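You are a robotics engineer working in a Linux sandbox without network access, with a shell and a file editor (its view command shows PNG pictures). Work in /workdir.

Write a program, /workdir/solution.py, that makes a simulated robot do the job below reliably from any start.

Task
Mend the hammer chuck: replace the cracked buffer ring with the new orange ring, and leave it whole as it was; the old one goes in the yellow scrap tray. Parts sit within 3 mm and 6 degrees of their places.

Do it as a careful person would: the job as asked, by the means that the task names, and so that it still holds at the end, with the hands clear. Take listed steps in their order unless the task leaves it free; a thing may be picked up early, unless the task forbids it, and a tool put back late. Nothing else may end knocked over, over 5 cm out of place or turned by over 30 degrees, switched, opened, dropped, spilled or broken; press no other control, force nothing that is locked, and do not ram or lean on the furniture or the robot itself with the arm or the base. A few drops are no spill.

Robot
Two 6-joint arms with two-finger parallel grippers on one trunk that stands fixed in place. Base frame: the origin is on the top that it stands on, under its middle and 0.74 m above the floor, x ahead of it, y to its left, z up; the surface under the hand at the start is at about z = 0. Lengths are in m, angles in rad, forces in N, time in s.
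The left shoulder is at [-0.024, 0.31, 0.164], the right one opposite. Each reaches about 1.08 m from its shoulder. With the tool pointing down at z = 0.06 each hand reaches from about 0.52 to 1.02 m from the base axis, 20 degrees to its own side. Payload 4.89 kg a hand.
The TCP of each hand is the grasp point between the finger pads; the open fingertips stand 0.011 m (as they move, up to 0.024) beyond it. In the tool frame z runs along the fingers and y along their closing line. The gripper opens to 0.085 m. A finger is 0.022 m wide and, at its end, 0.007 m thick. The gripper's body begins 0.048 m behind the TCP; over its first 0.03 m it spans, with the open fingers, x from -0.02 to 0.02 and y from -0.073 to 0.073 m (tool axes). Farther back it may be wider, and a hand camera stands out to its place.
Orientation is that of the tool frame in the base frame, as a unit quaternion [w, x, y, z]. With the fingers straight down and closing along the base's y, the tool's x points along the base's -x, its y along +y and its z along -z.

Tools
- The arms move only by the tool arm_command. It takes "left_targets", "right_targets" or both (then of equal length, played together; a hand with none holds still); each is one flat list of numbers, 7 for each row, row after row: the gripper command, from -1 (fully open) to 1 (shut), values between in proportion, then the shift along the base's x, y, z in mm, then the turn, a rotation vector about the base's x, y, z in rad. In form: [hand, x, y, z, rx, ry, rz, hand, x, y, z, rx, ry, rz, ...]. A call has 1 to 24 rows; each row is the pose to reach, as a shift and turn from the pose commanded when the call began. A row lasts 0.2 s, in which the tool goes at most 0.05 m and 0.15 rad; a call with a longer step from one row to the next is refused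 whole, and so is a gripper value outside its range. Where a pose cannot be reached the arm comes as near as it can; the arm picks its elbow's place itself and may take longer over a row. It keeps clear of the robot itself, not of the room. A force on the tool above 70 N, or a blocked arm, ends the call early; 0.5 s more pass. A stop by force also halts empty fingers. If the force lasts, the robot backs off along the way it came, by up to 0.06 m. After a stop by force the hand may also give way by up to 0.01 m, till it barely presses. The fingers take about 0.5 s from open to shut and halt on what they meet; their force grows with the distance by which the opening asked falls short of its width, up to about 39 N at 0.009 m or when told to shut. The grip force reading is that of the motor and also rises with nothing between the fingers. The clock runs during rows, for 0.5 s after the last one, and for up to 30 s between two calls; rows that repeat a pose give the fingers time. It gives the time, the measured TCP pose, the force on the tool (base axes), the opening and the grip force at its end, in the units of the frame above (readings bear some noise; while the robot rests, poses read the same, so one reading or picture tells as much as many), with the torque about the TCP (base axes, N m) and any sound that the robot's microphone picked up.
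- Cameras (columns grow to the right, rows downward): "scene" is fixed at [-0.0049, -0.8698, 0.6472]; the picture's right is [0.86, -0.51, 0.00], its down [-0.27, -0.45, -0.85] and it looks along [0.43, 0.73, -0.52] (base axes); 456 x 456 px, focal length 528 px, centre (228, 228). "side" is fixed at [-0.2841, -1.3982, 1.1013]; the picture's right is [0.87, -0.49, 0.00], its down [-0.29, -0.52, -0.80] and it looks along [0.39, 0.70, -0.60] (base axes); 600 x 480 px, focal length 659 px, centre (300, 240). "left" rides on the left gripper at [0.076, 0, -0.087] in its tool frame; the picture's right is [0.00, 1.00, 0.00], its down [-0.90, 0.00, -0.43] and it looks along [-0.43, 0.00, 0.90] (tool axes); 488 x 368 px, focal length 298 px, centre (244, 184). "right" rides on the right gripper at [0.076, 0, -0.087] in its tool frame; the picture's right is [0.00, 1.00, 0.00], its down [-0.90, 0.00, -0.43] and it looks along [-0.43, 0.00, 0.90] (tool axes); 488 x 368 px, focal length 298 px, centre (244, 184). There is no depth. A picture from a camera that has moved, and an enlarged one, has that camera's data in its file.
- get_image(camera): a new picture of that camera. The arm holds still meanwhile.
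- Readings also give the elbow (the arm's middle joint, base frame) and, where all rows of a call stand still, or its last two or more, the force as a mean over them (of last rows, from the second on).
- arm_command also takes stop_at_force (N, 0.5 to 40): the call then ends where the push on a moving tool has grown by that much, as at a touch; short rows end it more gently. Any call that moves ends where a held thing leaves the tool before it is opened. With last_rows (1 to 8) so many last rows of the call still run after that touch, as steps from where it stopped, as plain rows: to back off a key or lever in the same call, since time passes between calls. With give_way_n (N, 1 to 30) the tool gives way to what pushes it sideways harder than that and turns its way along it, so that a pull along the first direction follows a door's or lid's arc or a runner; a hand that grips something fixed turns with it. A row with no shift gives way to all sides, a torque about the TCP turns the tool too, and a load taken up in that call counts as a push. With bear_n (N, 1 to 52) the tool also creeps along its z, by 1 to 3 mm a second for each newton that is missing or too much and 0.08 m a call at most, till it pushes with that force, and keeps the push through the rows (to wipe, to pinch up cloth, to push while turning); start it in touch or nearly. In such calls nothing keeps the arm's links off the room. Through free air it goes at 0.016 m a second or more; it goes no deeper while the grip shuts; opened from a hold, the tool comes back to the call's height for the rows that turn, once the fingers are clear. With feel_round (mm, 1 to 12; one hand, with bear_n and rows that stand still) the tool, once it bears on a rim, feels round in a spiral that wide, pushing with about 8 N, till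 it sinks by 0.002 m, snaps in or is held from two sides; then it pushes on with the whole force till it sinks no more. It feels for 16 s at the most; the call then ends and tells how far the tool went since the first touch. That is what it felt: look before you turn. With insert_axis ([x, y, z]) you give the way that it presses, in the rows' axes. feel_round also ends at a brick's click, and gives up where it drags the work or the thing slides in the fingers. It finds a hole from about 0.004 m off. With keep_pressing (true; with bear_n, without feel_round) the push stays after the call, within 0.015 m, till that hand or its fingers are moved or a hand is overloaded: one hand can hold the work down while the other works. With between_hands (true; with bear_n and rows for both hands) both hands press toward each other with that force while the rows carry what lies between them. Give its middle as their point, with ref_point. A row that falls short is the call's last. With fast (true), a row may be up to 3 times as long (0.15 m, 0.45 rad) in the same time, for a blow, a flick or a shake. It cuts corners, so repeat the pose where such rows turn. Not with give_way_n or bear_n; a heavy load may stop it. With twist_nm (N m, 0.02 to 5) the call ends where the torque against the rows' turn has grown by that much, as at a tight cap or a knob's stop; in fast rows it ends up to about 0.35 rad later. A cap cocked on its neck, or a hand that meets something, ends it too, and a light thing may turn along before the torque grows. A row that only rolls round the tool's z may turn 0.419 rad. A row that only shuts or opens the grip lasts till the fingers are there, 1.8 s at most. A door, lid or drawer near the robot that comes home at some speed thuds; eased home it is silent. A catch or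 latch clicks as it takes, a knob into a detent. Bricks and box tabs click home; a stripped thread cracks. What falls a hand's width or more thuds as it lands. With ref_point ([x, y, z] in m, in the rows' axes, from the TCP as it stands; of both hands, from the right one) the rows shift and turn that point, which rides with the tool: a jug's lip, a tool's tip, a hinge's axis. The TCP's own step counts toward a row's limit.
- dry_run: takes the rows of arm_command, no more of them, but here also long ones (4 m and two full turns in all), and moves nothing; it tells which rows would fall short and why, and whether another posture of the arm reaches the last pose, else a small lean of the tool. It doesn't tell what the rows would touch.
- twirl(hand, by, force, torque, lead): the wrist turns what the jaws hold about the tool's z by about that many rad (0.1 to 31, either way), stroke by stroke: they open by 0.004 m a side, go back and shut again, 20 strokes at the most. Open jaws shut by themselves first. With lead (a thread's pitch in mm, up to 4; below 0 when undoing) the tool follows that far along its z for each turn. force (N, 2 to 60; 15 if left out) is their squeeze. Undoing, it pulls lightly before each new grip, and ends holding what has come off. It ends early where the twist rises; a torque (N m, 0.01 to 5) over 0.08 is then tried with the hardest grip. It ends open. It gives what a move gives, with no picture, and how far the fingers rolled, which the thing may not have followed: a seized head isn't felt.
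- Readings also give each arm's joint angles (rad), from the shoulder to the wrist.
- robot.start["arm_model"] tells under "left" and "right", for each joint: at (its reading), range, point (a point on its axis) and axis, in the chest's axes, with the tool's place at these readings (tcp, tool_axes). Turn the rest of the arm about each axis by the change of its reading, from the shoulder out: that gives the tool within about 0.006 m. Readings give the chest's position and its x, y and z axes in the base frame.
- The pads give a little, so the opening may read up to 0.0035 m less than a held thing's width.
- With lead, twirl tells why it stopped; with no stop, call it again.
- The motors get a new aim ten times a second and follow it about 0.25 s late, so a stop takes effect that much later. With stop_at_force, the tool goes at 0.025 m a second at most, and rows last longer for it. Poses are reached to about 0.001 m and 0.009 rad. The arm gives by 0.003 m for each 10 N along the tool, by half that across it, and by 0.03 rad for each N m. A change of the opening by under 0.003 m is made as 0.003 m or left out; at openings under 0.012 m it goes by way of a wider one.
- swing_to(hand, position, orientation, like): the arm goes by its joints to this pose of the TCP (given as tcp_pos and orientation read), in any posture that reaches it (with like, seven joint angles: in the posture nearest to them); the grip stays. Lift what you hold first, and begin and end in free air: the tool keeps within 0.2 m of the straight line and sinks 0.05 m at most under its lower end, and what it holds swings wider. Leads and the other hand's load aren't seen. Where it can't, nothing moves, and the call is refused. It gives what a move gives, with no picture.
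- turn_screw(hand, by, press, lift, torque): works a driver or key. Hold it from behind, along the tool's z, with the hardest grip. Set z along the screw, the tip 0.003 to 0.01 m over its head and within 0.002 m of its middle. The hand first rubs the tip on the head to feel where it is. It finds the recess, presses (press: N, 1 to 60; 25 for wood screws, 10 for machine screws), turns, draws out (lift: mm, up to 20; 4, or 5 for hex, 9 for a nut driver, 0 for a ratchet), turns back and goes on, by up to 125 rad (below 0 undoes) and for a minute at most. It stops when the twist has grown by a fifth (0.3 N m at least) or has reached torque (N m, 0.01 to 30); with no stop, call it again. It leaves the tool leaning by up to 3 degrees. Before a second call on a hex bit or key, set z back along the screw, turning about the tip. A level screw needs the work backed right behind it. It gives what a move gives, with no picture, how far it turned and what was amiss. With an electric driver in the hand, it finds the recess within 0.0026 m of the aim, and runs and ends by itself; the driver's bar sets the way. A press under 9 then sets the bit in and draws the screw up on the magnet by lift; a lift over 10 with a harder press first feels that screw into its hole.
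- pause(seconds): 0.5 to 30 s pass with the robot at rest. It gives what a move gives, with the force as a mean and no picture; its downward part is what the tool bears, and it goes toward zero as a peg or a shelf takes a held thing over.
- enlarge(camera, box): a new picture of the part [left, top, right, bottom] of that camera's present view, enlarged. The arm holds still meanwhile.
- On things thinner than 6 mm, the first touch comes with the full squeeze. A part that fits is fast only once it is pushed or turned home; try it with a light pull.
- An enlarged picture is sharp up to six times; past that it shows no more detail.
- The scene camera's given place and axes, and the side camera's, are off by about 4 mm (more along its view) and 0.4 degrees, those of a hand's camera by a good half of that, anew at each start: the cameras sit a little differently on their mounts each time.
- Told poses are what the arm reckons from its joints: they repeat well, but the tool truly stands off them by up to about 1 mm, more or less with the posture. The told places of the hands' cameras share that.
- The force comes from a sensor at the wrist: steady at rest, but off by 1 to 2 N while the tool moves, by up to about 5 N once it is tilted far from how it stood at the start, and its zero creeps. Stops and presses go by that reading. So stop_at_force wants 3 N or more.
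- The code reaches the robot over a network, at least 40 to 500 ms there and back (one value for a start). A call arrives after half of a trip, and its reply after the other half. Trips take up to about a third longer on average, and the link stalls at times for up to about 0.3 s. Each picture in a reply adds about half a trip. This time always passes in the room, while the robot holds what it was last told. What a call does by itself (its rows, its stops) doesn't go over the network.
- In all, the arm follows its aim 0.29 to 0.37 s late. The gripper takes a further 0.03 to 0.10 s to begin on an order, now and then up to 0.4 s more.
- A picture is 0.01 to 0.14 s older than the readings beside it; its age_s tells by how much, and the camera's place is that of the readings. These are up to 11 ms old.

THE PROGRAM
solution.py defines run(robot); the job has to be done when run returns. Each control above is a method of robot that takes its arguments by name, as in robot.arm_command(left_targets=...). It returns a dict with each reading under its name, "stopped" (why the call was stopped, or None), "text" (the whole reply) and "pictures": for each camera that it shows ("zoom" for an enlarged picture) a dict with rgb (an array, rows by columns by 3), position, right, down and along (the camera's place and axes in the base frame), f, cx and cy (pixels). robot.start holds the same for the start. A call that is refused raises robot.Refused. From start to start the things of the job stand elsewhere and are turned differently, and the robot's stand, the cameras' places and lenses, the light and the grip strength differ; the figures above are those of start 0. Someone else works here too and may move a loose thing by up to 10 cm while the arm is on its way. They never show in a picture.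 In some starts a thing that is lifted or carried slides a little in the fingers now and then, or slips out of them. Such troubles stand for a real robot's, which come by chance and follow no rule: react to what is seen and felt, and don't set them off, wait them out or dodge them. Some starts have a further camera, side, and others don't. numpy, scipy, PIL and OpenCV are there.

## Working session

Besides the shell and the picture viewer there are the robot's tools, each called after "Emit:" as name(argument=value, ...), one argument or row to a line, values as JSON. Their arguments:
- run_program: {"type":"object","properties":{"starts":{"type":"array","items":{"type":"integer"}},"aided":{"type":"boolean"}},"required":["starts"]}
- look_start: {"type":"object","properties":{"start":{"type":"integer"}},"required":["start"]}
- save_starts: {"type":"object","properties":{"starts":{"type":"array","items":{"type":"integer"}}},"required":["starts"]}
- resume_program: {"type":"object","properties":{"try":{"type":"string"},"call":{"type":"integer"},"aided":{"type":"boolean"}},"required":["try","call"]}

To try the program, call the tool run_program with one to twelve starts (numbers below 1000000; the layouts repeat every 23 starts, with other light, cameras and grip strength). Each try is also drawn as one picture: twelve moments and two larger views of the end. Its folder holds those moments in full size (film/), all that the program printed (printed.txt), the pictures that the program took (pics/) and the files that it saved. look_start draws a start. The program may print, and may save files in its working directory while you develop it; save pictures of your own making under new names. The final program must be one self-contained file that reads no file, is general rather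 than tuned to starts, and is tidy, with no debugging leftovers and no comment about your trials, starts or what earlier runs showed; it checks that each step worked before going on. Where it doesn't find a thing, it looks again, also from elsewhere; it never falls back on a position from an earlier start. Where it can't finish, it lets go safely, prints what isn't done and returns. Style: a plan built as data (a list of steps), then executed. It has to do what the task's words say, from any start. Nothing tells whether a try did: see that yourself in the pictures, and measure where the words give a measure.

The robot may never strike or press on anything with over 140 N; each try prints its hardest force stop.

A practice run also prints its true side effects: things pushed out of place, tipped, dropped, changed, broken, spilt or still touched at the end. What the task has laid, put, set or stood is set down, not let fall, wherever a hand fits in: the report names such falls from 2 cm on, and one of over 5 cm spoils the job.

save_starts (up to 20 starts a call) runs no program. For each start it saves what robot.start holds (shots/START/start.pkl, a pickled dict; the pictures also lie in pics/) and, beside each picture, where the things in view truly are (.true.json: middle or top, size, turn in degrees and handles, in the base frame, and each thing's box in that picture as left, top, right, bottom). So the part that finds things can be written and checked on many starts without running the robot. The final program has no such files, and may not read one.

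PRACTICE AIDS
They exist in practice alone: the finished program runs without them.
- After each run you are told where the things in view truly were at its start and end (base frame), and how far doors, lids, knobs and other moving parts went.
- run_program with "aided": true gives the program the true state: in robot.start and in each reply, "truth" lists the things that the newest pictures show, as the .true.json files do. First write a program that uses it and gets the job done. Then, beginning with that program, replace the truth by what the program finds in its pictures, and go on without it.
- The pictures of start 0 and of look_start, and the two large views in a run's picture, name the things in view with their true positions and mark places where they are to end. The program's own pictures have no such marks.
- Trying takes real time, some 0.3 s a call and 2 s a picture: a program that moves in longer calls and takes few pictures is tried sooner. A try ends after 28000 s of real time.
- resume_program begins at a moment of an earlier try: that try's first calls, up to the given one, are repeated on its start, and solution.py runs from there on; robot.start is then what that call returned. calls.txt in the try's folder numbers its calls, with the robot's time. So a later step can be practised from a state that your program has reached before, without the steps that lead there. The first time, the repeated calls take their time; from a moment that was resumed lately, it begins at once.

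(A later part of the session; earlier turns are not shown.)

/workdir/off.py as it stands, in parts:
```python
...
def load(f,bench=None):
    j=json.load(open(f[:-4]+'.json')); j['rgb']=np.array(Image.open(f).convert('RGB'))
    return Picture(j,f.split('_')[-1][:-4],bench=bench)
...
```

```bash
cd /workdir; sed -n 272,462p src/c_job.py
```

```text
    def locate(self, name):
        """Measure a thing. If it is not in view, look at the spindle, round it, and then everywhere."""
        if self.measure(name):
            return
        for _ in range(2 if name in MOVED else 0):
            if "barrel" in self.unsure:
                self.locate("barrel")
            self.go_over("barrel", TRAVEL_HEIGHT)
            picture = self.picture()
            if self.spot_on_spindle(name, picture) or self.spot_anywhere(name, picture):
                return
            if "barrel" not in self.unsure:
                break
        self.search(name)

    def calibrate(self, name):
        """Find how the hand camera sits on its mount, from views of one thing from all round."""
        arm, model, views = self.arm, self.model(name), []
        heading = arm.posture(arm.tool)[0]
        for offset, beyond in ((0, 0), (-1.1, 0.05), (-2.3, 0), (1.1, 0.05), (2.3, 0)):
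            frame = arm.over(pose(self.middle(name) + turn(UP * (heading + offset)) @ [beyond, 0, 0],
                                  attitude(heading + offset)))
            if arm.reaches(frame) and clearance([frame], arm.opening, self.posts()) > 0.01 and arm.can_go(frame):
                arm.travel(frame)
                views.append(self.sight(name, self.picture(), self.where[name]))
        views = [view for view in views if view]
        if len(views) < 2:
            raise Trouble(f"the {name} could not be seen from several sides")
        seen = [place(np.linalg.inv(view.eye) @ view.frame, model.middle) for view in views]

        def misses(x):
            mount = pose(x[:3], turn(x[3:6]))
            return [point - place(np.linalg.inv(view.eye @ mount), x[6:]) for view, point in zip(views, seen)]

        def weighted(x):
            sideways = [(miss - 0.8 * ray * (miss @ ray)) / 0.0003 for miss, ray in zip(misses(x), map(unit, seen))]
            return np.r_[np.ravel(sideways), x[:3] / 0.003, x[3:6] / 0.005, (x[8] - self.middle(name)[2]) / 0.0007]

        solution = least_squares(weighted, np.r_[np.zeros(6), self.middle(name)], loss="soft_l1", x_scale=1e-3).x
        if np.abs(weighted(solution)[:-7]).max() > 5:
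            raise Trouble(f"the {name} moved while it was measured")
        arm.mount = pose(solution[:3], turn(solution[3:6]))

    def look_in_hand(self):
        """Measure how the part sits between the fingers, which may have squashed it to an oval."""
        if self.fingers_empty():
            raise Slipped("the fingers are empty")
        picture, tool = self.picture(), self.arm.tool
        model, part = self.model(self.held), PARTS[self.held]
        expected = tool @ self.hold
        narrowed = min(self.arm.width / (2 * part.radius), 1) if part.grip else 1
        oval = np.eye(3) + (narrowed - 1) * np.outer(self.hold[1, :3], self.hold[1, :3])
        for leans, reach in (((0, -0.15, 0.15, -0.35, 0.35), 0.012), (np.arange(-8, 9) * 0.2, 0.024)):
            rotations = [turn(lean * tool[:3, 1]) @ expected[:3, :3] @ oval for lean in leans]
            frames = [model.centred(place(expected, model.middle), rotation) for rotation in rotations]
            zoom = self.close_up(picture, model, expected, reach)
            shifts = lattice((0.012, 0, reach), 0.001) @ tool[:3, :3].T
            guesses = [best for frame in frames for best in zoom.scan(model, [frame], shifts)]
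            guesses.append(expected @ pose(0, oval))
            seen = max((zoom.fit(model, guess, [tool[:3, 1]]) for guess in guesses), key=lambda fit: fit.score)
            if seen.shape > 0.5 and seen.colour > 0.35:
                hold = np.linalg.inv(tool) @ seen.frame @ pose(0, np.linalg.inv(oval))
                if place(hold, model.edges)[:, 2].min() < FINGER_REACH + 0.004:
                    self.hold = hold
                    return
        raise Trouble("it is not seen between the fingers")

    # ------------------------------------------------------------ choosing how to stand

    def upright_lean(self):
        """The lean of the tool at which the held part stands upright."""
        return wrap(np.pi - np.arctan2(self.hold[0, 2], self.hold[2, 2]))

    def grips(self, name):
        """Tool poses that grip a part, each with a cost."""
        part, frame = PARTS[name], self.where[name]
        axis, floor = frame[:3, 2], self.floor_under(frame[:3, 3])[2]
        slant, towards = np.arccos(np.clip(axis[2], -1, 1)), np.arctan2(axis[1], axis[0])
        pads = place(frame, UP * (part.depth - PAD)) if slant < 0.45 else self.middle(name)
        if self.on_spindle(name):
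            stances = [(towards + yaw, 0) for yaw in YAWS]
        elif slant < 0.45:
            stances = [(towards + yaw, lean) for yaw in YAWS for lean in (0, -0.15, 0.15, -0.3, 0.3, 0.5)]
        elif slant > 3:
            stances = [(yaw, lean) for yaw in YAWS for lean in (0, *LEAN_RANGE)]
        else:
            stances = [(yaw, lean) for yaw in (towards, towards + np.pi) for lean in LEANS]

        def cost(yaw, lean):
            along_x, _, along_z = axis @ attitude(yaw, lean)
            upright = wrap(np.pi - np.arctan2(along_x, along_z))
            return (3 * (lean != 0) + 4 * abs(lean) + 20 * np.sin(slant) * abs(np.sin(yaw - towards))
                    + toppling(part, upright - np.clip(upright, *LEAN_RANGE)))

        return [(off_the_floor(pose(pads - PAD * attitude(*stance)[:, 2], attitude(*stance)), floor), cost(*stance))
                for stance in stances]

    def lowered(self, name, point, rotation):
        """The tool pose, turned like this, at which the held part rests on a point."""
        hold = self.hold if self.held else pose(UP * PARTS[name].depth, DOWN)
        frame = self.model(name).lying(point, rotation @ hold[:3, :3])
        return off_the_floor(frame @ np.linalg.inv(hold), point[2])

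    def settings(self, name, point, slack):
        """Tool poses that set the held part on the bench as upright as can be, or worse by some slack."""
        upright = self.upright_lean()
        costs = {lean: toppling(PARTS[name], wrap(upright - lean)) + 4 * abs(lean)
                 for lean in ([upright] if abs(upright) < 0.35 else LEANS)}
        return [(self.lowered(name, point, attitude(yaw, lean)), cost) for lean, cost in costs.items()
                if cost <= min(costs.values()) + slack for yaw in self.unturned + YAWS]

    def deliveries(self, name, goal, arm):
        """Tool poses that bring a part onto its seat on the spindle, or onto the tray's floor."""
        if goal == "spindle":
            seat = self.where["barrel"][:3, 3] + UP * (PARTS[name].seat + PARTS[name].depth)
            return [(pose(seat, attitude(yaw)), 0) for yaw in self.unturned + YAWS]
        tray = self.where["tray"]
        lengthwise = np.arctan2(tray[1, 0], tray[0, 0])
        across = unit(np.cross(tray[:3, 3] - arm.shoulder, UP))
        return [(self.lowered(name, self.floor_under(place(tray, np.array([along, 0, 0]))),
                              attitude(lengthwise + side, tilt=tilt * across)), 10 * abs(tilt) + 250 * abs(along))
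                for side in (-np.pi / 2, np.pi / 2) for tilt in np.arange(-6, 7) * 0.06 for along in (0, -0.012, 0.012)]

    def failures(self, tool):
        """How often this step went wrong at about this tool pose."""
        return sum(np.allclose(tool[:3, :3], other[:3, :3], atol=0.3)
                   and np.allclose(tool[:2, 3], other[:2, 3], atol=0.025) for other in self.failed)

    def ways(self, arm, name, options, into=None):
        """For the options that an arm can take, the best first: a cost, where to look from, and the way down."""
        onto_spindle = into == "barrel" or into is None and self.held is None and self.on_spindle(name)
        known = self.posts(name, into, *(self.stack if onto_spindle else ()))
        strangers = self.bench.strangers(self.posts())
        opening = 2 * PARTS[name].radius + 0.014
        handiest = self.unturned if self.held else yaw_and_tilt(arm.tool)[0]
        ways = []
        for low, cost in options:
            above = at_height(low, TRAVEL_HEIGHT if onto_spindle else low[2, 3] + 0.05)
            if not (arm.reaches(low) and arm.reaches(above)):
                continue
            hover, yaw = arm.over(low), yaw_and_tilt(low)[0]
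            ahead = -hover[:3, 0] * (LOOK_AHEAD if self.held else 0)
            wanted = pose(at_height(low, TRAVEL_HEIGHT)[:3, 3] + ahead, hover[:3, :3])
            view = arm.over(wanted)
            gap = clearance([low, above, (above + hover) / 2, hover, view], opening, known)
            if gap > 0.001 and arm.reaches(hover) and arm.reaches(view):
                near = strangers[np.linalg.norm(strangers[:, :2] - low[:2, 3], axis=1) < 0.3]
                cost += (200 * max(0, 0.025 - gap) + 60 * np.clip(0.02 - clearance([low], opening, near), 0, 0.05)
                         + 60 * max(0, -clearance([low], opening, BACKDROP))
                         + 50 * np.linalg.norm(view - wanted) + 4 * self.failures(low)
                         + 0.25 * abs(wrap(yaw - arm.posture(low)[0])) + 0.5 * abs(wrap(yaw - handiest)))
                ways.append((cost, view, [hover, above, low]))
        return sorted(ways, key=lambda way: way[0])

    def choose(self, name, options, into=None):
        for _, view, way in self.ways(self.arm, name, options, into)[:25]:
            if self.arm.can_go(view, way):
                self.stance = way[-1]
                return view, way
        if self.held is None:
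            self.balked.append(self.arm)
        raise Trouble(f"the {self.arm.side} hand finds no way to get there")

    def approach(self, target, name, options, into=None):
        """Go over the target and measure it, again and again till it stays put. Gives the way down."""
        for _ in range(5):
            view, way = self.choose(name, options(), into)
            self.arm.travel(view)
            before = self.where[target]
            if not self.measure(target):
                self.misses.append((target, before))
                raise Trouble(f"the {target} is not where it was")
            shift = self.where[target][:3, 3] - before[:3, 3]
            turned = np.abs(self.where[target][:3, :3] - before[:3, :3]).max()
            if np.linalg.norm(shift) < 0.006 and turned < 0.06:
                if self.arm.mount is not None or self.held:
                    return [shifted(way[0], shift * [1, 1, 0])] + [shifted(frame, shift) for frame in way[1:]]
                self.calibrate("barrel" if self.on_spindle(target) or self.middle(target)[0] > BACK else target)
        raise Trouble(f"the {target} could not be measured at rest")

    def free_spots(self, name, arms):
        """Bare places near the chuck, with room for the part and the fingers, that these arms reach."""
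        room = self.bench.room(self.posts(name)) - PARTS[name].radius
        distance = np.linalg.norm(self.bench.points - self.where["barrel"][:3, 3], axis=-1)
        usable = (room > 0.012) & (distance > 0.105)
        cost = (distance - 5 * np.minimum(room, 0.045))[usable]
        for point in self.bench.points[usable][np.argsort(cost)]:
            heights = [point + [x, y, z] for x, y in ((0.012, 0), (-0.012, 0), (0, -0.012)) for z in (0.02, 0.15)]
            if all(arm.reaches(pose(p, attitude(arm.posture(pose(p, DOWN))[0]))) for arm in arms for p in heights):
                yield point
```

```bash
cd /workdir; cat src/a_vision.py; cat src/z_debug.py src/z_drop.py; cat exp4.py; cat lg.sh; cat ed.py
```

```text
"""Mend the hammer chuck: swap its cracked buffer ring for the new orange one.

The chuck is a stack on an upright spindle: buffer ring, stop ring, grip sleeve, dust cap.
PLAN lists where each part has to go. Every step measures the part in the hand camera,
carries it, and looks again to see that it arrived; a part that was lost is searched for.
Lengths are in metres, but for the profiles of the parts; poses are 4 x 4 matrices.
"""
from contextlib import suppress
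from dataclasses import dataclass
from functools import lru_cache
from itertools import islice

import cv2
import numpy as np
from scipy.optimize import least_squares, minimize
from scipy.spatial.transform import Rotation

PLAN = [
    ("dust cap", "bench"),
    ("grip sleeve", "bench"),
    ("stop ring", "bench"),
    ("cracked ring", "tray"),
    ("orange ring", "spindle"),
    ("stop ring", "spindle"),
    ("grip sleeve", "spindle"),
    ("dust cap", "spindle"),
]
MOVED = {name for name, _ in PLAN}


# ---------------------------------------------------------------- the things of the job

@dataclass(frozen=True)
class Part:
    profile: tuple           # outline (radius, height) in mm, anticlockwise from the foot
    colour: tuple = None     # (middle, spread) of log(R/G), log(B/G), log(G), against the bench
    seat: float = 0.0        # height of its foot in the assembled chuck
    depth: float = 0.0       # height of the TCP over its foot when it is gripped
    grip: float = 0.0        # opening at which a soft part is held and stays round
    snug: float = 0.0        # how much narrower it is carried, where that grip is too light to trust
    push: float = 0.0        # force with which it is pressed onto its seat, or pulled off
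    snaps: bool = False      # a push fit, which is heard to go home
    two_faced: bool = False  # may go on either way up
    drab: bool = False       # has the colour of shadows and clutter, so its edges must fit the better
    core: tuple = (0, 0)     # half sides in mm of the rectangle round which the profile runs

    @property
    def radius(self):
        return max(r for r, _ in self.profile) / 1000

    @property
    def height(self):
        return max(z for _, z in self.profile) / 1000


RUBBER_RING = dict(
    profile=((16.6, 0), (22.4, 0), (24, 1.8), (24, 12.2), (22.4, 14), (16.6, 14), (15.5, 12.6), (15.5, 1.4)),
    seat=0.062, grip=0.0468, snug=0.0044, push=8, two_faced=True)
PARTS = {
    "barrel": Part(
        profile=((0, 0), (32, 0), (32, 46), (29, 50), (24, 50), (24, 61), (23, 62), (15, 62), (15, 126.5),
                 (13.5, 128), (10, 128), (9, 127), (9, 90), (0, 90))),
    "cracked ring": Part(colour=((0.22, -0.18, -0.75), (0.17, 0.17, 0.9)), depth=0.0195, **RUBBER_RING),
    "orange ring": Part(colour=((0.68, -0.44, -0.65), (0.36, 0.4, 1.2)), depth=0.0235, **RUBBER_RING),
    "stop ring": Part(
        profile=((16.3, 0), (23, 0), (23.5, 0.5), (23.5, 8.5), (23, 9), (16.3, 9), (15.5, 8.1), (15.5, 0.9)),
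        colour=((0.24, -0.57, -0.4), (0.17, 0.33, 1.2)), seat=0.076, depth=0.023, push=8, two_faced=True),
    "grip sleeve": Part(
        profile=((25, 0), (29, 0), (29, 42.4), (25, 50), (16.4, 50), (15.4, 48.6), (15.4, 27.5), (25, 27.5)),
        colour=((-0.02, 0.03, -0.95), (0.13, 0.14, 0.75)), seat=0.058, depth=0.035, push=12, drab=True),
    "dust cap": Part(
        profile=((15.5, 0), (22, 0), (22, 14), (20, 21), (16, 24), (10, 24), (9, 23), (9, 20), (15.5, 20)),
        colour=((0, 0.03, -1.4), (0.14, 0.15, 0.85)), seat=0.108, depth=0.0245, grip=0.0415,
        push=28, snaps=True, drab=True),
    "tray": Part(
        profile=((0, 0), (10, 0), (10, 30), (7, 30), (7, 4), (0, 4)), core=(50, 35),
        colour=((0.16, -1.05, -0.35), (0.16, 0.65, 1.0))),
}
ASSEMBLED = ("barrel", "cracked ring", "stop ring", "grip sleeve", "dust cap")
TRAY_FLOOR = 0.004
SPINDLE_WIDTH = 0.03
RUBBER_STIFFNESS = 1500   # N/m, of a ring that one finger pushes against the spindle


# ---------------------------------------------------------------- poses

UP = np.array([0.0, 0.0, 1.0])


def turn(vector):
    return Rotation.from_rotvec(vector).as_matrix()


def pose(position, rotation=None):
    matrix = np.eye(4)
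    matrix[:3, 3] = position
    if rotation is not None:
        matrix[:3, :3] = rotation
    return matrix


def shifted(frame, shift):
    return pose(frame[:3, 3] + shift, frame[:3, :3])


def at_height(frame, height):
    return shifted(frame, UP * (height - frame[2, 3]))


def place(frame, points):
    return points @ frame[:3, :3].T + frame[:3, 3]


def unit(vectors):
    return vectors / (np.linalg.norm(vectors, axis=-1, keepdims=True) + 1e-12)


def wrap(angle):
    return (angle + np.pi) % (2 * np.pi) - np.pi


def swing(start, end):
    """The shortest turn, as a rotation vector, from one direction to another."""
    normal = np.cross(start, end)
    return unit(normal) * np.arctan2(np.linalg.norm(normal), start @ end)


# ---------------------------------------------------------------- seeing

class Model:
    """The edges and the coloured skin of some parts; others may stand with them and hide them."""

    CELL = 0.25  # mm

    def __init__(self, names, others=()):
        foot = min(PARTS[name].seat for name in names)
        outlines = {name: np.array(PARTS[name].profile) + [0, 1000 * (PARTS[name].seat - foot)]
                    for name in names + others}
        self.core = np.array(PARTS[names[0]].core) / 1000
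        self.low = min(outline[:, 1].min() for outline in outlines.values()) - 2
        solid = np.zeros((600, 200), np.uint8)
        for outline in outlines.values():
            cv2.fillPoly(solid, [np.round((outline - [0, self.low]) / self.CELL).astype(np.int32)], 1)
        self.solid = cv2.erode(solid, np.ones((3, 3), np.uint8)) > 0
        self.sides = np.vstack([np.hstack([outlines[name], np.roll(outlines[name], -1, 0)])
                                for name in names]) / 1000
        rims = [self.rim(r, z, 48) for r, z in self.sides[:, :2] if r > 0]
        self.edges, self.tangents = (np.vstack(column) for column in zip(*rims))
        self.skins = {}
        for name in names if len(names) == 1 or not others else ():   # of a covered stack only edges count
            following = np.roll(outlines[name], -1, 0)
            middles = (outlines[name] + following)[np.linalg.norm(following - outlines[name], axis=1) > 4] / 2000
            if PARTS[name].colour and (name == names[-1] or not PARTS[name].two_faced):   # nor do covered rings
                self.skins[name] = np.vstack([self.rim(r, z, 12)[0] for r, z in middles])
        top = self.sides[:, 1].max()
        self.middle = np.array([0, 0, top / 2])
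        self.size = np.hypot(self.sides[:, 0].max() + np.hypot(*self.core), top / 2)

    def rim(self, radius, height, count):
        """Points and tangents of the curve that one point of the profile sweeps."""
        angles = (np.arange(count) + 0.5) * 2 * np.pi / count
        out = np.column_stack([np.cos(angles), np.sin(angles)])
        if self.core.any():
            corners = np.sign(out[count // 8::count // 4]) * self.core
            shares = (np.arange(count // 4)[:, None] + 0.5) / (count // 4)
            spans = np.roll(corners, -1, 0) - corners
            out = np.repeat(unit(spans[:, ::-1] * [1, -1]), count // 4, 0)
            flat = (corners[:, None] + shares * spans[:, None]).reshape(-1, 2) + radius * out
        else:
            flat = radius * out
        return (np.column_stack([flat, np.full(count, height)]),
                np.column_stack([-out[:, 1], out[:, 0], np.zeros(count)]))

    def centred(self, middle, rotation):
        return pose(middle - rotation @ self.middle, rotation)

    def lying(self, point, rotation):
        """The pose in which it rests, turned like this, with its middle over a point."""
        frame = self.centred(point, rotation)
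        return shifted(frame, UP * (point[2] - place(frame, self.edges)[:, 2].min()))

    def flanks(self, eye):
        """Points and tangents of the straight lines along which round faces turn out of sight."""
        points, tangents = [np.zeros((0, 3))], [np.zeros((0, 3))]
        for r0, z0, r1, z1 in self.sides:
            if z1 - z0 < 0.005 or self.core.any():
                continue
            cosine = (r0 + (r1 - r0) * (eye[2] - z0) / (z1 - z0)) / (np.hypot(*eye[:2]) + 1e-9)
            for sign in (-1, 1) if abs(cosine) < 1 else ():
                angle = np.arctan2(eye[1], eye[0]) + sign * np.arccos(cosine)
                ends = [np.array([r * np.cos(angle), r * np.sin(angle), z]) for r, z in ((r0, z0), (r1, z1))]
                points.append(np.linspace(*ends, int((z1 - z0) / 0.003) + 2)[1:-1])
                tangents.append(np.tile(unit(ends[1] - ends[0]), (len(points[-1]), 1)))
        return np.vstack(points), np.vstack(tangents)

    def in_sight(self, points, eye):
        rays = points[:, None] + unit(eye - points)[:, None] * np.geomspace(0.0008, 0.11, 30)[:, None]
        radius = np.linalg.norm(np.maximum(np.abs(rays[..., :2]) - self.core, 0), axis=-1)
        row = np.clip((1000 * rays[..., 2] - self.low) / self.CELL + 0.5, 0, self.solid.shape[0] - 1)
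        column = np.clip(1000 * radius / self.CELL + 0.5, 0, self.solid.shape[1] - 1)
        return ~self.solid[row.astype(int), column.astype(int)].any(1)

    def outline(self, frame, camera):
        """The edges that a camera sees of the model at this pose, in the model's axes."""
        eye = place(np.linalg.inv(frame), camera)
        points, tangents = (np.vstack(pair) for pair in zip((self.edges, self.tangents), self.flanks(eye)))
        seen = self.in_sight(points, eye)
        return points[seen], tangents[seen]


model_of = lru_cache(maxsize=None)(Model)


@dataclass
class Sighting:
    frame: np.ndarray   # pose of the thing's foot
    shape: float        # how well the picture's edges follow the model's, at most 1
    colour: float       # share of its skin that has the right colour
    eye: np.ndarray     # pose of the camera

    @property
    def score(self):
        return self.shape * self.colour


class Picture:
    def __init__(self, shot, camera=None, mount=np.eye(4), bench=None):
        self.camera = camera
        axes = np.column_stack([shot["right"], shot["down"], shot["along"]])
        self.frame = pose(shot["position"], axes) @ mount
        self.focal, self.centre = shot["f"], np.array([shot["cx"], shot["cy"]]) - 0.5
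        self.log = np.log(np.asarray(shot["rgb"], np.float32) + 8)
        self.size = np.array(self.log.shape[1::-1])
        red, green, blue = cv2.split(cv2.GaussianBlur(self.log, (0, 0), 0.8))
        self.tones = np.dstack([red - green, blue - green, green])
        self.bench = self.commonest_grey() if bench is None else bench

    def commonest_grey(self):
        tones = self.tones[::4, ::4].reshape(-1, 3)
        neutral = (np.abs(tones[:, :2]).max(1) < 0.35) & (np.abs(tones[:, :2].sum(1)) < 0.2)   # warm or cool, not green
        grey = tones[neutral & (tones[:, 2] > np.percentile(tones[:, 2], 40))]
        return np.median(grey if len(grey) else tones, axis=0)

    def project(self, points):
        local = (points - self.frame[:3, 3]) @ self.frame[:3, :3]
        return self.centre + self.focal * local[..., :2] / np.maximum(local[..., 2:], 1e-4)

    def scale(self, point):
        """Pixels to a metre at this point."""
        return self.focal / np.linalg.norm(point - self.frame[:3, 3])

    def sample(self, image, points):
        """Values of an image at rows of points in space; zero outside the picture."""
        pixels = np.clip(self.project(points), -9, 9999).astype(np.float32)
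        return np.concatenate([cv2.remap(image, pixels[i:i + 30000], None, cv2.INTER_LINEAR)
                               for i in range(0, len(pixels), 30000)])

    def likeness(self, colour):
        distance = (((self.tones - self.bench - colour[0]) / colour[1]) ** 2).sum(-1)
        return (1 / (1 + distance ** 3)).astype(np.float32)

    def edge_field(self, blur, sharp=False):
        """Edge normals as doubled angles, of unit length or (sharp) longest on the edge's crest."""
        smooth = cv2.GaussianBlur(self.log, (0, 0), blur)
        dy, dx = (blur * slope for slope in np.gradient(smooth, axis=(0, 1)))
        xx, yy, xy = (dx * dx).sum(-1), (dy * dy).sum(-1), (dx * dy).sum(-1)
        weight = (xx + yy + 0.02 ** 2) ** (-0.75 if sharp else -1.0)
        return np.dstack([(xx - yy) * weight, 2 * xy * weight]).astype(np.float32)

    def edge_normals(self, frame, points, tangents):
        run = unit(self.project(place(frame, points + 1e-4 * tangents)) - self.project(place(frame, points)))
        return np.column_stack([run[:, 1] ** 2 - run[:, 0] ** 2, -2 * run[:, 0] * run[:, 1]])

    def colour_share(self, model, frame, shifts):
        share = np.ones(len(shifts))
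        for name, skin in model.skins.items():
            seen = skin[model.in_sight(skin, place(np.linalg.inv(frame), self.frame[:3, 3]))]
            if len(seen) >= 6:
                likeness = self.likeness(PARTS[name].colour)
                share = np.minimum(share, self.sample(likeness, place(frame, seen) + shifts[:, None]).mean(1))
        return share

    def scan(self, model, frames, shifts, count=1):
        """The likeliest poses, well apart, of a model at one of the frames plus one of the shifts."""
        step = np.linalg.norm(shifts[1] - shifts[0])
        field = self.edge_field(np.clip(0.4 * step * self.scale(frames[0][:3, 3] + shifts.mean(0)), 1, 4))
        likeness = {name: self.likeness(PARTS[name].colour) for name in list(model.skins)[-1:]}
        found = []
        for frame in frames:
            share = np.ones(len(shifts))
            for name, image in likeness.items():
                share = self.sample(image, place(frame, model.skins[name][::5]) + shifts[:, None]).mean(1)
            likely = np.flatnonzero(share > max(0.3, 0.6 * share.max()))
            blocks = np.round(shifts[likely] / 0.04) @ [1, 1e3, 1e6]
            for block in np.unique(blocks):
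                group = likely[blocks == block]
                middle = shifted(frame, shifts[group].mean(0))
                points, tangents = model.outline(middle, self.frame[:3, 3])
                if len(points):
                    edges = self.sample(field, place(frame, points) + shifts[group][:, None])
                    score = (edges * self.edge_normals(middle, points, tangents)).sum(-1).mean(1) * share[group]
                    found.append((score.max(), shifted(frame, shifts[group[score.argmax()]])))
        best = []
        for _, frame in sorted(found, key=lambda entry: -entry[0]):
            if len(best) < count and all(np.linalg.norm(frame[:3, 3] - other[:3, 3]) > 0.03 for other in best):
                best.append(frame)
        return best

    def fit(self, model, frame, axes=(), slide=None):
        """Settle a model onto the picture's edges. It may turn about the axes, and shift
        freely or only along slide."""
        scale = self.scale(frame[:3, 3])
        spins = np.reshape(axes, (-1, 3)) / model.size / 1000
        ray = unit(place(frame, model.middle) - self.frame[:3, 3])
        ways = (np.eye(3) + 3 * np.outer(ray, ray) if slide is None else slide[None]) / 1000
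        for blur in (max(1.2, 0.0007 * scale), max(0.9, 0.00025 * scale)):
            start, field = frame, self.edge_field(blur, sharp=True)
            points, tangents = model.outline(start, self.frame[:3, 3])
            if len(points) < 10:
                return Sighting(frame, 0, 0, self.frame)
            normals = self.edge_normals(start, points, tangents)

            def moved(x):
                rotation = turn(x[len(ways):] @ spins) @ start[:3, :3]
                return model.centred(place(start, model.middle) + x[:len(ways)] @ ways, rotation)

            def misfit(x):
                return 1e-4 * x @ x - (self.sample(field, place(moved(x), points)[None]) * normals).sum(-1).mean()

            freedoms = len(ways) + len(spins)
            simplex = np.vstack([np.zeros(freedoms), np.eye(freedoms)]) * 1000 * blur / scale
            frame = moved(minimize(misfit, simplex[0], method="Nelder-Mead",
                                   options={"initial_simplex": simplex, "xatol": 0.02, "fatol": 1e-4}).x)
        shape = (self.sample(self.edge_field(blur), place(frame, points)[None]) * normals).sum(-1).mean()
        return Sighting(frame, shape, self.colour_share(model, frame, np.zeros((1, 3)))[0], self.frame)


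def rests(name):
    """The attitudes in which a thing can come to rest."""
    if name == "barrel":
        return [np.eye(3)]
    if name == "tray":
        return [turn(UP * yaw) for yaw in np.arange(0, np.pi, 0.13)]
    upright = [np.eye(3)] if PARTS[name].two_faced else [np.eye(3), turn([np.pi, 0, 0])]
    yaws = np.arange(0, len(upright) * np.pi, np.pi / 20)
    return upright + [turn(UP * yaw) @ turn([0, np.pi / 2, 0]) for yaw in yaws]


def tilts(angle, count=8):
    """Turns by this angle about level axes all round."""
    return [turn(angle * np.array([np.cos(yaw), np.sin(yaw), 0])) for yaw in np.arange(count) * 2 * np.pi / count]


def lattice(reach, step):
    """Shifts on a grid that reaches so far from zero along x, y and z."""
    lines = [np.arange(-round(r / step), round(r / step) + 1) * step for r in reach]
    return np.stack(np.meshgrid(*lines, indexing="ij"), -1).reshape(-1, 3)


# ======== development harness (not part of the final program)
import time as _time, traceback as _tb, pickle as _pk
_LOG=open('log.txt','w'); _PICS=[]; _T={}
_TN={'barrel':'hammer nose barrel','dust cap':'black dust cap','grip sleeve':'grey grip sleeve','stop ring':'bronze stop ring','cracked ring':'cracked buffer ring','orange ring':'orange ring','tray':'yellow scrap tray'}
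def _log(*a): _LOG.write(' '.join(str(x) for x in a)+'\n'); _LOG.flush()
def _f(v,k=1000): return '('+' '.join('%.1f'%(k*x) for x in v)+')'
class _Spy:
    def __init__(s,r): s._r=r; s.start=r.start; s.Refused=r.Refused; s.n=0; s.clock=0
    def __getattr__(s,n):
        f=getattr(s._r,n)
        def g(**k):
            r=f(**k); s.n+=1; s.clock=r.get('clock',s.clock)
            for t in r.get('truth',[]): _T[t['name']]=t
            if n=='arm_command':
                h='left' if 'left_targets' in k else 'right'; heard=[l for l in r['text'].split('\n') if l.startswith('heard') or 'felt' in l or 'short' in l]
                _log('   #%d t%.0f'%(s.n,s.clock),h[0],_f(r[h+'_tcp_pos']),'F',r[h+'_force'],'w%.1f gf%.1f'%(1000*r[h+'_grip_width'],r[h+'_grip_force']),{a:b for a,b in k.items() if 'targ' not in a} or '',(r['stopped'] or '')[:90],heard or '')
            if n=='dry_run' and 'short' in r['text']: _log('   dry',r['text'][:200].replace('\n',' '))
            if n in('get_image','enlarge'): _log('   #%d'%s.n,n,k.get('camera'))
            return r
        return g
def _wrap(cls,name,show):
    f=getattr(cls,name)
    def g(self,*a,**k):
        t=_time.process_time()
        try: r=f(self,*a,**k)
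        except Trouble as e:
            _log(name,[x for x in a if isinstance(x,str)],'TROUBLE',e); raise
        _log(name,[x for x in a if isinstance(x,str)],show(self,a,r),'%.1fs'%(_time.process_time()-t)); return r
    setattr(cls,name,g)
def _err(job,n):
    t=_T.get(_TN[n])
    if n not in job.where: return 'unknown'
    m=place(job.where[n],model_of((n,)).middle)
    return _f(m)+' az%.2f'%job.where[n][2,2]+(' ERR'+_f(m-t['centre'])+' tilt%s'%t['tilt'] if t and 'centre' in t else '')
_wrap(Picture,'fit',lambda s,a,r:'%s shape %.2f col %.2f az%.3f'%(_f(r.frame[:3,3]),r.shape,r.colour,r.frame[2,2]))
for _n in('spot','spot_on_spindle','search'): _wrap(Job,_n,lambda s,a,r:'%s %s %s'%(r,_err(s,a[0]),len(s.stack)))
_wrap(Job,'look_in_hand',lambda s,a,r:'%s hold %s lean %.1f w%.1f'%(s.held,_f(s.hold[:3,3]),np.degrees(s.upright_lean()),1000*s.arm.width)+(' ERR'+_f(s.arm.tool[:3,:3].T@(place(s.arm.tool@s.hold,s.model(s.held).middle)-_T[_TN[s.held]]['centre']))+' tilt%s'%_T[_TN[s.held]]['tilt'] if _TN[s.held] in _T else ''))
_wrap(Job,'calibrate',lambda s,a,r:_f(s.arm.mount[:3,3])+_f(Rotation.from_matrix(s.arm.mount[:3,:3]).as_rotvec()))
_wrap(Job,'choose',lambda s,a,r:'%s yaw %.2f tilt %s'%(_f(r[1][2][:3,3]),yaw_and_tilt(r[1][2])[0],_f(yaw_and_tilt(r[1][2])[1],57.3)))
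_wrap(Bench,'confirm',lambda s,a,r:r)
for _n in('bring','pick','work_over','take_over','slide_on','discard','set_aside'): _wrap(Job,_n,lambda s,a,r:(r,s.arm.side))
_fin=Job.finish
def _finish(s):
    _fin(s); cv2.imwrite('bench.png',255*s.bench.bare[::-1,::-1])
Job.finish=_finish
_run=run
def run(robot):
    spy=_Spy(robot)
    for t in robot.start.get('truth',[]): _T[t['name']]=t
    try: _run(spy)
    except Exception:
        _log(_tb.format_exc()); print(_tb.format_exc()[-700:])
    print('calls',spy.n,'clock',spy.clock,'cpu %.0f'%_time.process_time())


# ======== development only: drop parts on the way
_rng=np.random.default_rng(); _J=[]; _DROPS={}
_init=Job.__init__
def _i(s,r): _init(s,r); _J.append(s)
Job.__init__=_i
_travel=Arm.travel
def _t(arm,goal):
    job=_J[0]
    if job.held and arm is job.arm and _DROPS.get(job.held,0)<DROPMAX.get(job.held,1) and _rng.random()<0.3:
        route=arm.route(goal)
        if len(route)>6:
            _DROPS[job.held]=_DROPS.get(job.held,0)+1
            k=int(_rng.integers(3,len(route)-1)); lean=_rng.choice([0,0.5,1.0])
            arm.follow(route[:k])
            if lean: arm.glide(pose(arm.tool[:3,3],attitude(yaw_and_tilt(arm.tool)[0],lean)))
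            _log('DROP',job.held,_f(arm.tool[:3,3]),lean)
            arm.opening=WIDE_OPEN; arm.follow(arm.arc(arm.tool,shifted(arm.tool,unit(_rng.normal(size=3)*[1,1,0])*0.04),0.012))
            raise Slipped('dropped by the harness')
    return _travel(arm,goal)
Arm.travel=_t
DROPMAX={}
import pickle
def mkjob(robot,start,side):
    spy=_Spy(robot); now=robot.start
    spy.start=pickle.load(open('/workdir/shots/%d/start.pkl'%start,'rb'))
    job=Job(spy)
    for a in job.arms: a.reading=now
    job.arm=[a for a in job.arms if a.side==side][0]; job.parked=[a for a in job.arms if a is not job.arm]
    job.arm.opening=job.arm.width
    return job
def run(robot):
    if robot.start['clock']>500:
        job=mkjob(robot,82,'left')
        job.stack=['barrel']; job.record('barrel',pose([.378,-.146,0]))
        job.record('dust cap',pose([.274,-.072,0])); job.record('orange ring',pose([.199,-.407,0])); job.record('tray',pose([.375,-.33,0],turn(UP*np.radians(31))))
        job.record('grip sleeve',pose([.249,-.187,0])); job.record('stop ring',pose([.409,-.021,0])); job.record('cracked ring',pose([.369,-.315,0.004]))
        for f in __import__('glob').glob('/workdir/runs/048_start82/pics/0[12]*_left.png'):
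            import json; from PIL import Image
            j=json.load(open(f[:-4]+'.json')); j['rgb']=np.array(Image.open(f).convert('RGB')); job.bench.note(Picture(j))
        steps=[('orange ring','spindle')]
    else:
        job=mkjob(robot,74,'right')
        job.stack=['barrel','cracked ring','stop ring']; job.record('barrel',pose([.429,-.356,0]))
        job.record('dust cap',pose([.36,-.25,0])); job.record('orange ring',pose([.261,-.429,0])); job.record('tray',pose([.471,-.52,0],turn(UP*np.radians(-90))))
        job.record('grip sleeve',pose([.466,-.226,0.1]))
        list(islice(job.lookouts(),3)); job.calibrate('barrel')
        job.arm.travel(pose([.466,-.226,.19],attitude(0.77))); job.locate('grip sleeve')
        steps=[('grip sleeve','bench'),('grip sleeve','spindle')]
    try:
        for s in steps: job.bring(*s)
    except Trouble as t: print('STOP',t)
    job.finish(); print(job.robot.n,job.robot.clock)
#!/bin/bash
# lg.sh run  : compact log
grep -v "^fit\|enlarge\|get_image\|take_over" runs/$1/log.txt | sed 's/stopped in row \([0-9]*\) ([a-z]* hand): the force on the tool changed by as much as was asked.*/TOUCH/; s/{.stop_at_force.: /{/; s/F \[[^]]*\] //' | cut -c1-${2:-150}
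def sub(f,a,b,n=1):
    s=open('src/'+f).read(); assert s.count(a)>=1,('missing',a[:60]); assert n==0 or s.count(a)==n,('many',s.count(a),a[:60]); open('src/'+f,'w').write(s.replace(a,b))
def between(f,a,b,new):
    s=open('src/'+f).read(); i=s.index(a); j=s.index(b,i+1); open('src/'+f,'w').write(s[:i]+new+s[j:])
```

```bash
cd /workdir; python3 - <<'E'
import pickle,json,numpy as np,glob
for s in (1,24,47,2301,2347):
    try: d=pickle.load(open(f'shots/{s}/start.pkl','rb'))
    except Exception as e: print(s,e); continue
    print(s,{k:d[k] for k in ('left_tcp_pos','right_tcp_pos','left_joint angles','right_joint angles','right_elbow')})
    t=json.load(open(glob.glob(f'shots/{s}/pics/*scene*.true.json')[0]))
    print([(x['name'][:10],x.get('centre') or x.get('middle')) for x in (t if isinstance(t,list) else t['things'])])
print(d['arm_model'])
E
ls shots/24/pics
```

```text
1 {'left_tcp_pos': [0.3863, -0.0425, 0.3022], 'right_tcp_pos': [0.2993, -0.8818, 0.4482], 'left_joint angles': [0.717, 0.141, 0.0, 1.532, 1.674, 1.571, 0.719], 'right_joint angles': [2.309, -1.049, 0.0, 0.407, -0.641, 1.571, 2.307], 'right_elbow': [0.303, -0.6968, 0.3759]}
[('hammer nos', [0.205, -0.333, 0.064]), ('orange rin', [0.399, -0.225, 0.007]), ('grey grip ', [0.205, -0.333, 0.083]), ('black dust', [0.205, -0.333, 0.12]), ('scrap tray', None), ('upper dril', [0.392, 0.118, 0.012]), ('drill batt', [0.259, 0.165, 0.024]), ('hammer chu', [0.629, -0.239, 0.133]), ('grey termi', [0.491, 0.215, 0.015]), ('green cont', [0.491, 0.275, 0.016]), ('yellow scr', [0.471, -0.37, 0.015]), ('lower dril', [0.337, 0.316, 0.018])]
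24 {'left_tcp_pos': [0.3859, -0.0466, 0.3446], 'right_tcp_pos': [0.2422, -0.3038, 0.3815], 'left_joint angles': [0.724, 0.145, 0.0, 1.421, 1.566, 1.571, 0.723], 'right_joint angles': [-0.101, -0.759, 0.0, 1.936, 1.178, 1.571, -0.101], 'right_elbow': [-0.2309, -0.3841, 0.472]}
[('hammer nos', [0.205, -0.333, 0.064]), ('orange rin', [0.399, -0.225, 0.007]), ('grey grip ', [0.205, -0.333, 0.083]), ('black dust', [0.205, -0.333, 0.12]), ('scrap tray', None), ('upper dril', [0.392, 0.118, 0.012]), ('hammer chu', [0.628, -0.24, 0.133]), ('drill batt', [0.259, 0.165, 0.024]), ('grey termi', [0.491, 0.215, 0.015]), ('yellow scr', [0.471, -0.37, 0.015])]
47 {'left_tcp_pos': [0.4716, -0.0523, 0.297], 'right_tcp_pos': [0.2271, -0.3151, 0.3705], 'left_joint angles': [0.639, 0.29, 0.0, 1.363, 1.653, 1.569, 0.637], 'right_joint angles': [-0.185, -0.827, 0.0, 1.976, 1.148, 1.571, -0.187], 'right_elbow': [-0.2461, -0.3551, 0.4509]}
[('hammer nos', [0.205, -0.333, 0.064]), ('orange rin', [0.399, -0.225, 0.007]), ('grey grip ', [0.205, -0.333, 0.083]), ('black dust', [0.205, -0.333, 0.12]), ('scrap tray', None), ('hammer chu', [0.629, -0.239, 0.133]), ('upper dril', [0.392, 0.118, 0.012]), ('grey termi', [0.491, 0.215, 0.015]), ('drill batt', [0.259, 0.165, 0.024]), ('yellow scr', [0.471, -0.37, 0.015]), ('green cont', [0.491, 0.275, 0.016])]
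2301 {'left_tcp_pos': [0.5613, -0.0008, 0.3066], 'right_tcp_pos': [0.3295, -0.3415, 0.3867], 'left_joint angles': [0.492, 0.358, 0.0, 1.246, 1.606, 1.571, 0.492], 'right_joint angles': [-0.216, -0.574, 0.0, 1.866, 1.293, 1.569, -0.215], 'right_elbow': [-0.1639, -0.3639, 0.5212]}
[('hammer nos', [0.205, -0.333, 0.064]), ('orange rin', [0.399, -0.225, 0.007]), ('grey grip ', [0.205, -0.333, 0.083]), ('black dust', [0.205, -0.333, 0.12]), ('scrap tray', None), ('hammer chu', [0.629, -0.239, 0.133]), ('upper dril', [0.392, 0.118, 0.012]), ('grey termi', [0.491, 0.215, 0.015]), ('yellow scr', [0.471, -0.37, 0.015]), ('green cont', [0.491, 0.275, 0.016]), ('cordless d', [0.637, 0.345, 0.133]), ('blue capac', [0.491, 0.33, 0.015])]
2347 {'left_tcp_pos': [0.3834, -0.0642, 0.3382], 'right_tcp_pos': [0.2407, -0.3049, 0.3751], 'left_joint angles': [0.75, 0.178, 0.0, 1.398, 1.574, 1.571, 0.75], 'right_joint angles': [-0.106, -0.771, 0.0, 1.955, 1.185, 1.573, -0.106], 'right_elbow': [-0.234, -0.381, 0.469]}
[('hammer nos', [0.205, -0.333, 0.064]), ('orange rin', [0.399, -0.225, 0.007]), ('grey grip ', [0.205, -0.333, 0.083]), ('black dust', [0.205, -0.333, 0.12]), ('scrap tray', None), ('upper dril', [0.392, 0.118, 0.012]), ('hammer chu', [0.628, -0.24, 0.133]), ('drill batt', [0.259, 0.165, 0.024]), ('yellow scr', [0.471, -0.37, 0.015]), ('grey termi', [0.491, 0.215, 0.015])]
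{'left': {'at': [0.74979, 0.17785, 0.0, 1.39801, 1.57394, 1.57097, 0.74979], 'range': [[-2.96706, 2.96706], [-1.65806, 1.95477], [0.0, 0.0], [0.03491, 2.86234], [-1.15192, 4.76475], [-2.96706, 2.96706], [-3.05433, 3.05433]], 'point': [[0.06, 0.42, 0.0], [-0.034, 0.319, 0.0], [-0.034, 0.319, 0.0], [0.1102, 0.3637, 0.4183], [0.3971, 0.0965, 0.4164], [0.3105, 0.0036, 0.4164], [0.3836, -0.0644, 0.3162]], 'axis': [[0.0, 0.0, -1.0], [0.6815, 0.7318, 0.0], [0.0, 0.0, 0.0], [0.6815, 0.7318, 0.0], [-0.6815, -0.7318, 0.0], [0.7318, -0.6815, -0.0018], [0.0012, -0.0014, 1.0]], 'slides': [False, False, False, False, False, False, False], 'tcp': [0.3834, -0.0642, 0.1741], 'tool_axes': [[-1.0, 0.0001, 0.0012], [0.0001, 1.0, 0.0014], [-0.0012, 0.0014, -1.0]]}, 'right': {'at': [-0.10716, -0.77056, 0.0, 1.95407, 1.1856, 1.57167, -0.10734], 'range': [[-2.96706, 2.96706], [-1.65806, 1.95477], [0.0, 0.0], [0.03491, 2.86234], [-1.15192, 4.76475], [-2.96706, 2.96706], [-3.05433, 3.05433]], 'point': [[0.06, -0.42, 0.0], [0.0748, -0.2828, 0.0], [0.0748, -0.2828, 0.0], [-0.2336, -0.3814, 0.305], [0.1273, -0.4202, 0.453], [0.1409, -0.2939, 0.453], [0.2405, -0.3047, 0.3532]], 'axis': [[0.0, 0.0, 1.0], [0.1069, 0.9943, 0.0], [0.0, 0.0, 0.0], [0.1069, 0.9943, 0.0], [-0.1069, -0.9943, 0.0], [-0.9943, 0.1069, -0.002], [0.0019, -0.0012, -1.0]], 'slides': [False, False, False, False, False, False, False], 'tcp': [0.2408, -0.3049, 0.2112], 'tool_axes': [[-1.0, -0.0002, -0.0019], [-0.0002, 1.0, -0.0012], [0.0019, -0.0012, -1.0]]}}
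000_left.json
000_left.png
000_left.true.json
000_right.json
000_right.png
000_right.true.json
000_scene.json
000_scene.png
000_scene.true.json
000_side.json
000_side.png
000_side.true.json
```

View /workdir/shots/24/pics/000_scene.png

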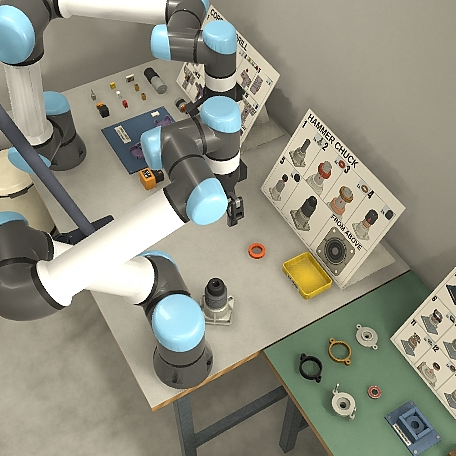

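View /workdir/shots/24/pics/000_side.png

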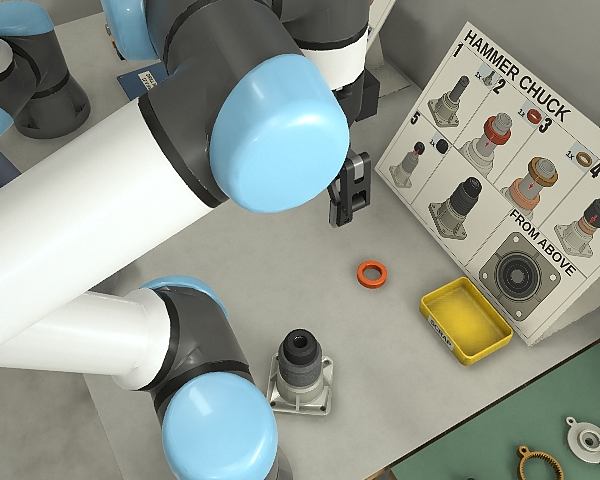

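```bash
cd /workdir; ls runs | tail -16; grep -n "DROP" runs/053_start31/log.txt; n=$(grep -n "DROP grip" runs/053_start31/log.txt | tail -1 | cut -d: -f1); tail -n +$n runs/053_start31/log.txt | awk '/^fit/{last=$0; split($0,a," "); for(i=1;i<=NF;i++) if($i=="shape"&&$(i+1)>0.5) best=best" | "$3" "$4" "$5" s"$(i+1)" c"$(i+3); next} /enlarge|take_over/{next} {if(best!="")print "      FITS" best; best=""; print}' | cut -c1-170 | sed 's/F \[[^]]*\] //' | head -90
```

```text
048_start80
048_start81
048_start82
048_start83
048_start84
050_start82
051_start82
052_start74
053_start24
053_start26
053_start28
053_start29
053_start30
053_start31
053_start33
053_start36
133:DROP grip sleeve (379.1 -298.7 189.9) 0.0
DROP grip sleeve (379.1 -298.7 189.9) 0.0
   #90 t138 r (391.4 -260.0 190.1) w85.3 gf0.2   
set_aside [] TROUBLE dropped by the harness
   #91 t140 r (391.4 -260.1 190.0) w0.0 gf28.2   
   #92 t142 r (391.4 -260.1 190.1) w69.9 gf0.1   
   #93 get_image right
spot ['grip sleeve'] False (391.6 -260.6 179.9) az1.00 ERR(325.6 -215.6 150.9) tilt90 3 8.4s
      FITS | (591.0 -212.3 19.0) s0.55 c0.93
   #99 t194 r (395.5 -347.0 189.9) w69.9 gf0.0   
   #100 get_image right
      FITS | (395.7 -346.4 -0.3) s0.78 c1.00
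spot_on_spindle ['grip sleeve'] False (391.6 -260.6 179.9) az1.00 ERR(325.6 -215.6 150.9) tilt90 3 0.8s
      FITS | (602.2 -277.1 19.0) s0.55 c0.95 | (578.6 -404.4 34.0) s0.57 c0.67 | (580.2 -404.6 32.1) s0.57 c0.68
   #105 get_image scene
      FITS | (587.0 -12.8 20.0) s0.55 c0.92 | (622.6 -0.5 31.9) s0.54 c0.51 | (609.5 18.4 53.0) s0.57 c0.91 | (586.2 -13.6 21.0) s0.54 c0.92 | (625.9 3.2 27.9) s0.54 c0.5
   #110 t281 r (500.0 -519.3 329.9) w69.9 gf0.2   
   #111 get_image right
spot ['grip sleeve'] False (531.8 -519.9 35.2) az-0.78 ERR(465.8 -474.9 6.2) tilt90 3 10.9s
      FITS | (676.7 -811.4 26.7) s0.64 c0.92 | (678.2 -814.1 23.3) s0.64 c0.96
search ['grip sleeve'] None (653.2 -821.3 28.9) az0.00 ERR(587.2 -776.3 -0.1) tilt90 3 93.4s
   #116 t334 r (500.0 -519.2 329.9) w73.2 gf0.1   
choose ['grip sleeve'] (645.7 -825.4 43.0) yaw 0.51 tilt (15.3 -27.5 0.0) 0.1s
   #118 t335 r (500.0 -519.2 329.9) w73.2 gf0.1   
   #119 t348 r (627.7 -745.4 223.0) w73.7 gf1.1 {'stop_at_force': 10} stopped in row 12 (right hand): the force on the tool changed by as much as was 
   #120 t353 r (499.3 -518.4 328.4) w73.2 gf0.1   
pick ['grip sleeve'] TROUBLE the hand met something on its way
   #121 get_image right
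      FITS | (686.1 -834.1 28.7) s0.62 c0.98 | (694.7 -828.4 25.0) s0.53 c0.99
spot ['grip sleeve'] True (664.0 -845.8 28.9) az0.00 ERR(598.0 -800.8 -0.1) tilt90 3 10.6s
   #123 t366 r (499.4 -518.7 328.4) w73.2 gf0.0   
choose ['grip sleeve'] (662.1 -846.9 45.3) yaw 0.50 tilt (3.6 -6.5 0.0) 0.1s
   #125 t367 r (499.4 -518.7 328.4) w73.2 gf0.1   
   #126 t381 r (645.2 -771.6 216.7) w73.2 gf0.1 {'stop_at_force': 10} stopped in row 13 (right hand): the force on the tool changed by as much as was
   #127 t386 r (509.1 -526.9 323.2) w73.2 gf0.0   
   #128 t388 r (498.5 -519.3 328.7) w73.2 gf0.0   
pick ['grip sleeve'] TROUBLE the hand met something on its way
   #129 get_image right
      FITS | (683.5 -830.5 23.5) s0.63 c0.96 | (693.5 -827.6 24.9) s0.53 c1.00
spot ['grip sleeve'] True (658.4 -837.5 28.9) az0.00 ERR(592.4 -792.5 -0.1) tilt90 3 11.4s
   #131 t401 r (498.7 -519.2 328.6) w73.2 gf0.1   
choose ['grip sleeve'] (647.5 -843.4 39.8) yaw -2.64 tilt (23.3 -42.7 0.0) 0.1s
   #133 t403 r (498.7 -519.2 328.6) w73.2 gf0.1   
   #134 t416 r (632.7 -766.2 217.9) w73.2 gf0.0 {'stop_at_force': 10} stopped in row 15 (right hand): the force on the tool changed by as much as was
   #135 t422 r (498.4 -518.6 328.8) w73.2 gf0.1   
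pick ['grip sleeve'] TROUBLE the hand met something on its way
   #136 t423 r (498.5 -518.8 328.6) w73.2 gf0.1   
   #137 get_image right
      FITS | (691.6 -848.7 28.0) s0.61 c0.92 | (691.7 -827.8 31.6) s0.52 c1.00
spot ['grip sleeve'] False (658.4 -837.5 28.9) az0.00 ERR(592.4 -792.5 -0.1) tilt90 3 10.9s
      FITS | (679.0 -825.4 27.0) s0.63 c0.96
   #142 t474 r (498.5 -518.9 328.7) w73.2 gf0.1   
choose ['grip sleeve'] (649.9 -838.7 43.9) yaw -2.64 tilt (11.7 -21.7 0.0) 0.1s
   #144 t475 r (498.5 -518.9 328.7) w73.2 gf0.1   
   #145 t488 r (633.6 -762.2 218.3) w73.2 gf0.0 {'stop_at_force': 10} stopped in row 15 (right hand): the force on the tool changed by as much as was a
   #146 t494 r (498.8 -518.6 328.3) w73.2 gf0.1   
pick ['grip sleeve'] TROUBLE the hand met something on its way
   #147 t495 r (498.8 -518.5 328.1) w73.2 gf0.1   
   #148 get_image right
      FITS | (680.8 -831.4 26.3) s0.62 c0.99
spot ['grip sleeve'] True (657.2 -840.7 28.9) az0.00 ERR(591.2 -795.7 -0.1) tilt90 3 10.6s
   #150 t508 r (498.9 -518.5 328.1) w73.2 gf0.1   
choose ['grip sleeve'] (649.6 -844.8 43.0) yaw 0.49 tilt (14.9 -27.8 0.0) 0.1s
   #152 t509 r (498.9 -518.5 328.1) w73.2 gf0.1   
   #153 t525 r (646.2 -828.5 196.1) w73.2 gf0.0 {'stop_at_force': 10} stopped in row 15 (right hand): the force on the tool changed by as much as was 
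   #154 t531 r (544.2 -570.8 299.8) w73.2 gf0.0   
   #155 t533 r (498.3 -518.9 328.1) w73.2 gf0.1   
pick ['grip sleeve'] TROUBLE the hand met something on its way
   #156 t534 r (498.5 -518.8 328.0) w73.2 gf0.1   
   #157 get_image right
      FITS | (668.2 -811.9 27.3) s0.58 c0.98 | (689.3 -829.8 30.3) s0.54 c1.00
spot ['grip sleeve'] False (657.2 -840.7 28.9) az0.00 ERR(591.2 -795.7 -0.1) tilt90 3 10.6s
      FITS | (669.6 -814.5 23.8) s0.59 c1.00 | (689.7 -830.4 19.3) s0.51 c1.00
   #163 t587 r (395.7 -346.4 189.7) w73.2 gf0.0   
   #164 get_image right
      FITS | (395.6 -346.1 -0.3) s0.79 c1.00
spot_on_spindle ['grip sleeve'] False (657.2 -840.7 28.9) az0.00 ERR(591.2 -795.7 -0.1) tilt90 3 0.8s
      FITS | (590.0 -285.3 25.2) s0.52 c0.99 | (589.9 -285.3 23.1) s0.51 c0.98 | (578.5 -404.3 33.8) s0.58 c0.58
   #169 get_image scene
      FITS | (589.4 -9.9 18.6) s0.56 c0.92 | (627.4 5.3 27.3) s0.56 c0.51 | (613.4 17.8 53.2) s0.51 c0.94 | (545.9 -516.1 18.5) s0.53 c0.98 | (510.5 -527.0 63.0) s0.56 c0
   #174 t673 r (500.1 -520.1 329.9) w73.2 gf0.1   
   #175 get_image right
spot ['grip sleeve'] False (531.9 -520.2 35.2) az-0.78 ERR(465.9 -475.2 6.2) tilt90 3 10.8s
      FITS | (671.1 -812.7 28.7) s0.56 c0.96
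   #181 t745 r (513.5 -23.2 330.3) w73.2 gf0.0 {'stop_at_force': 10}  
   #182 t747 r (500.1 4.0 330.2) w73.2 gf0.1   
   #183 get_image right
spot ['grip sleeve'] False (598.4 3.3 37.8) az0.76 ERR(532.4 48.3 8.8) tilt90 3 5.8s
      FITS | (682.2 317.5 34.7) s0.51 c0.99
   #189 t795 r (500.0 3.9 330.2) w73.2 gf0.1 {'stop_at_force': 10}  
   #190 t797 r (500.0 2.9 330.2) w73.2 gf0.0   
```

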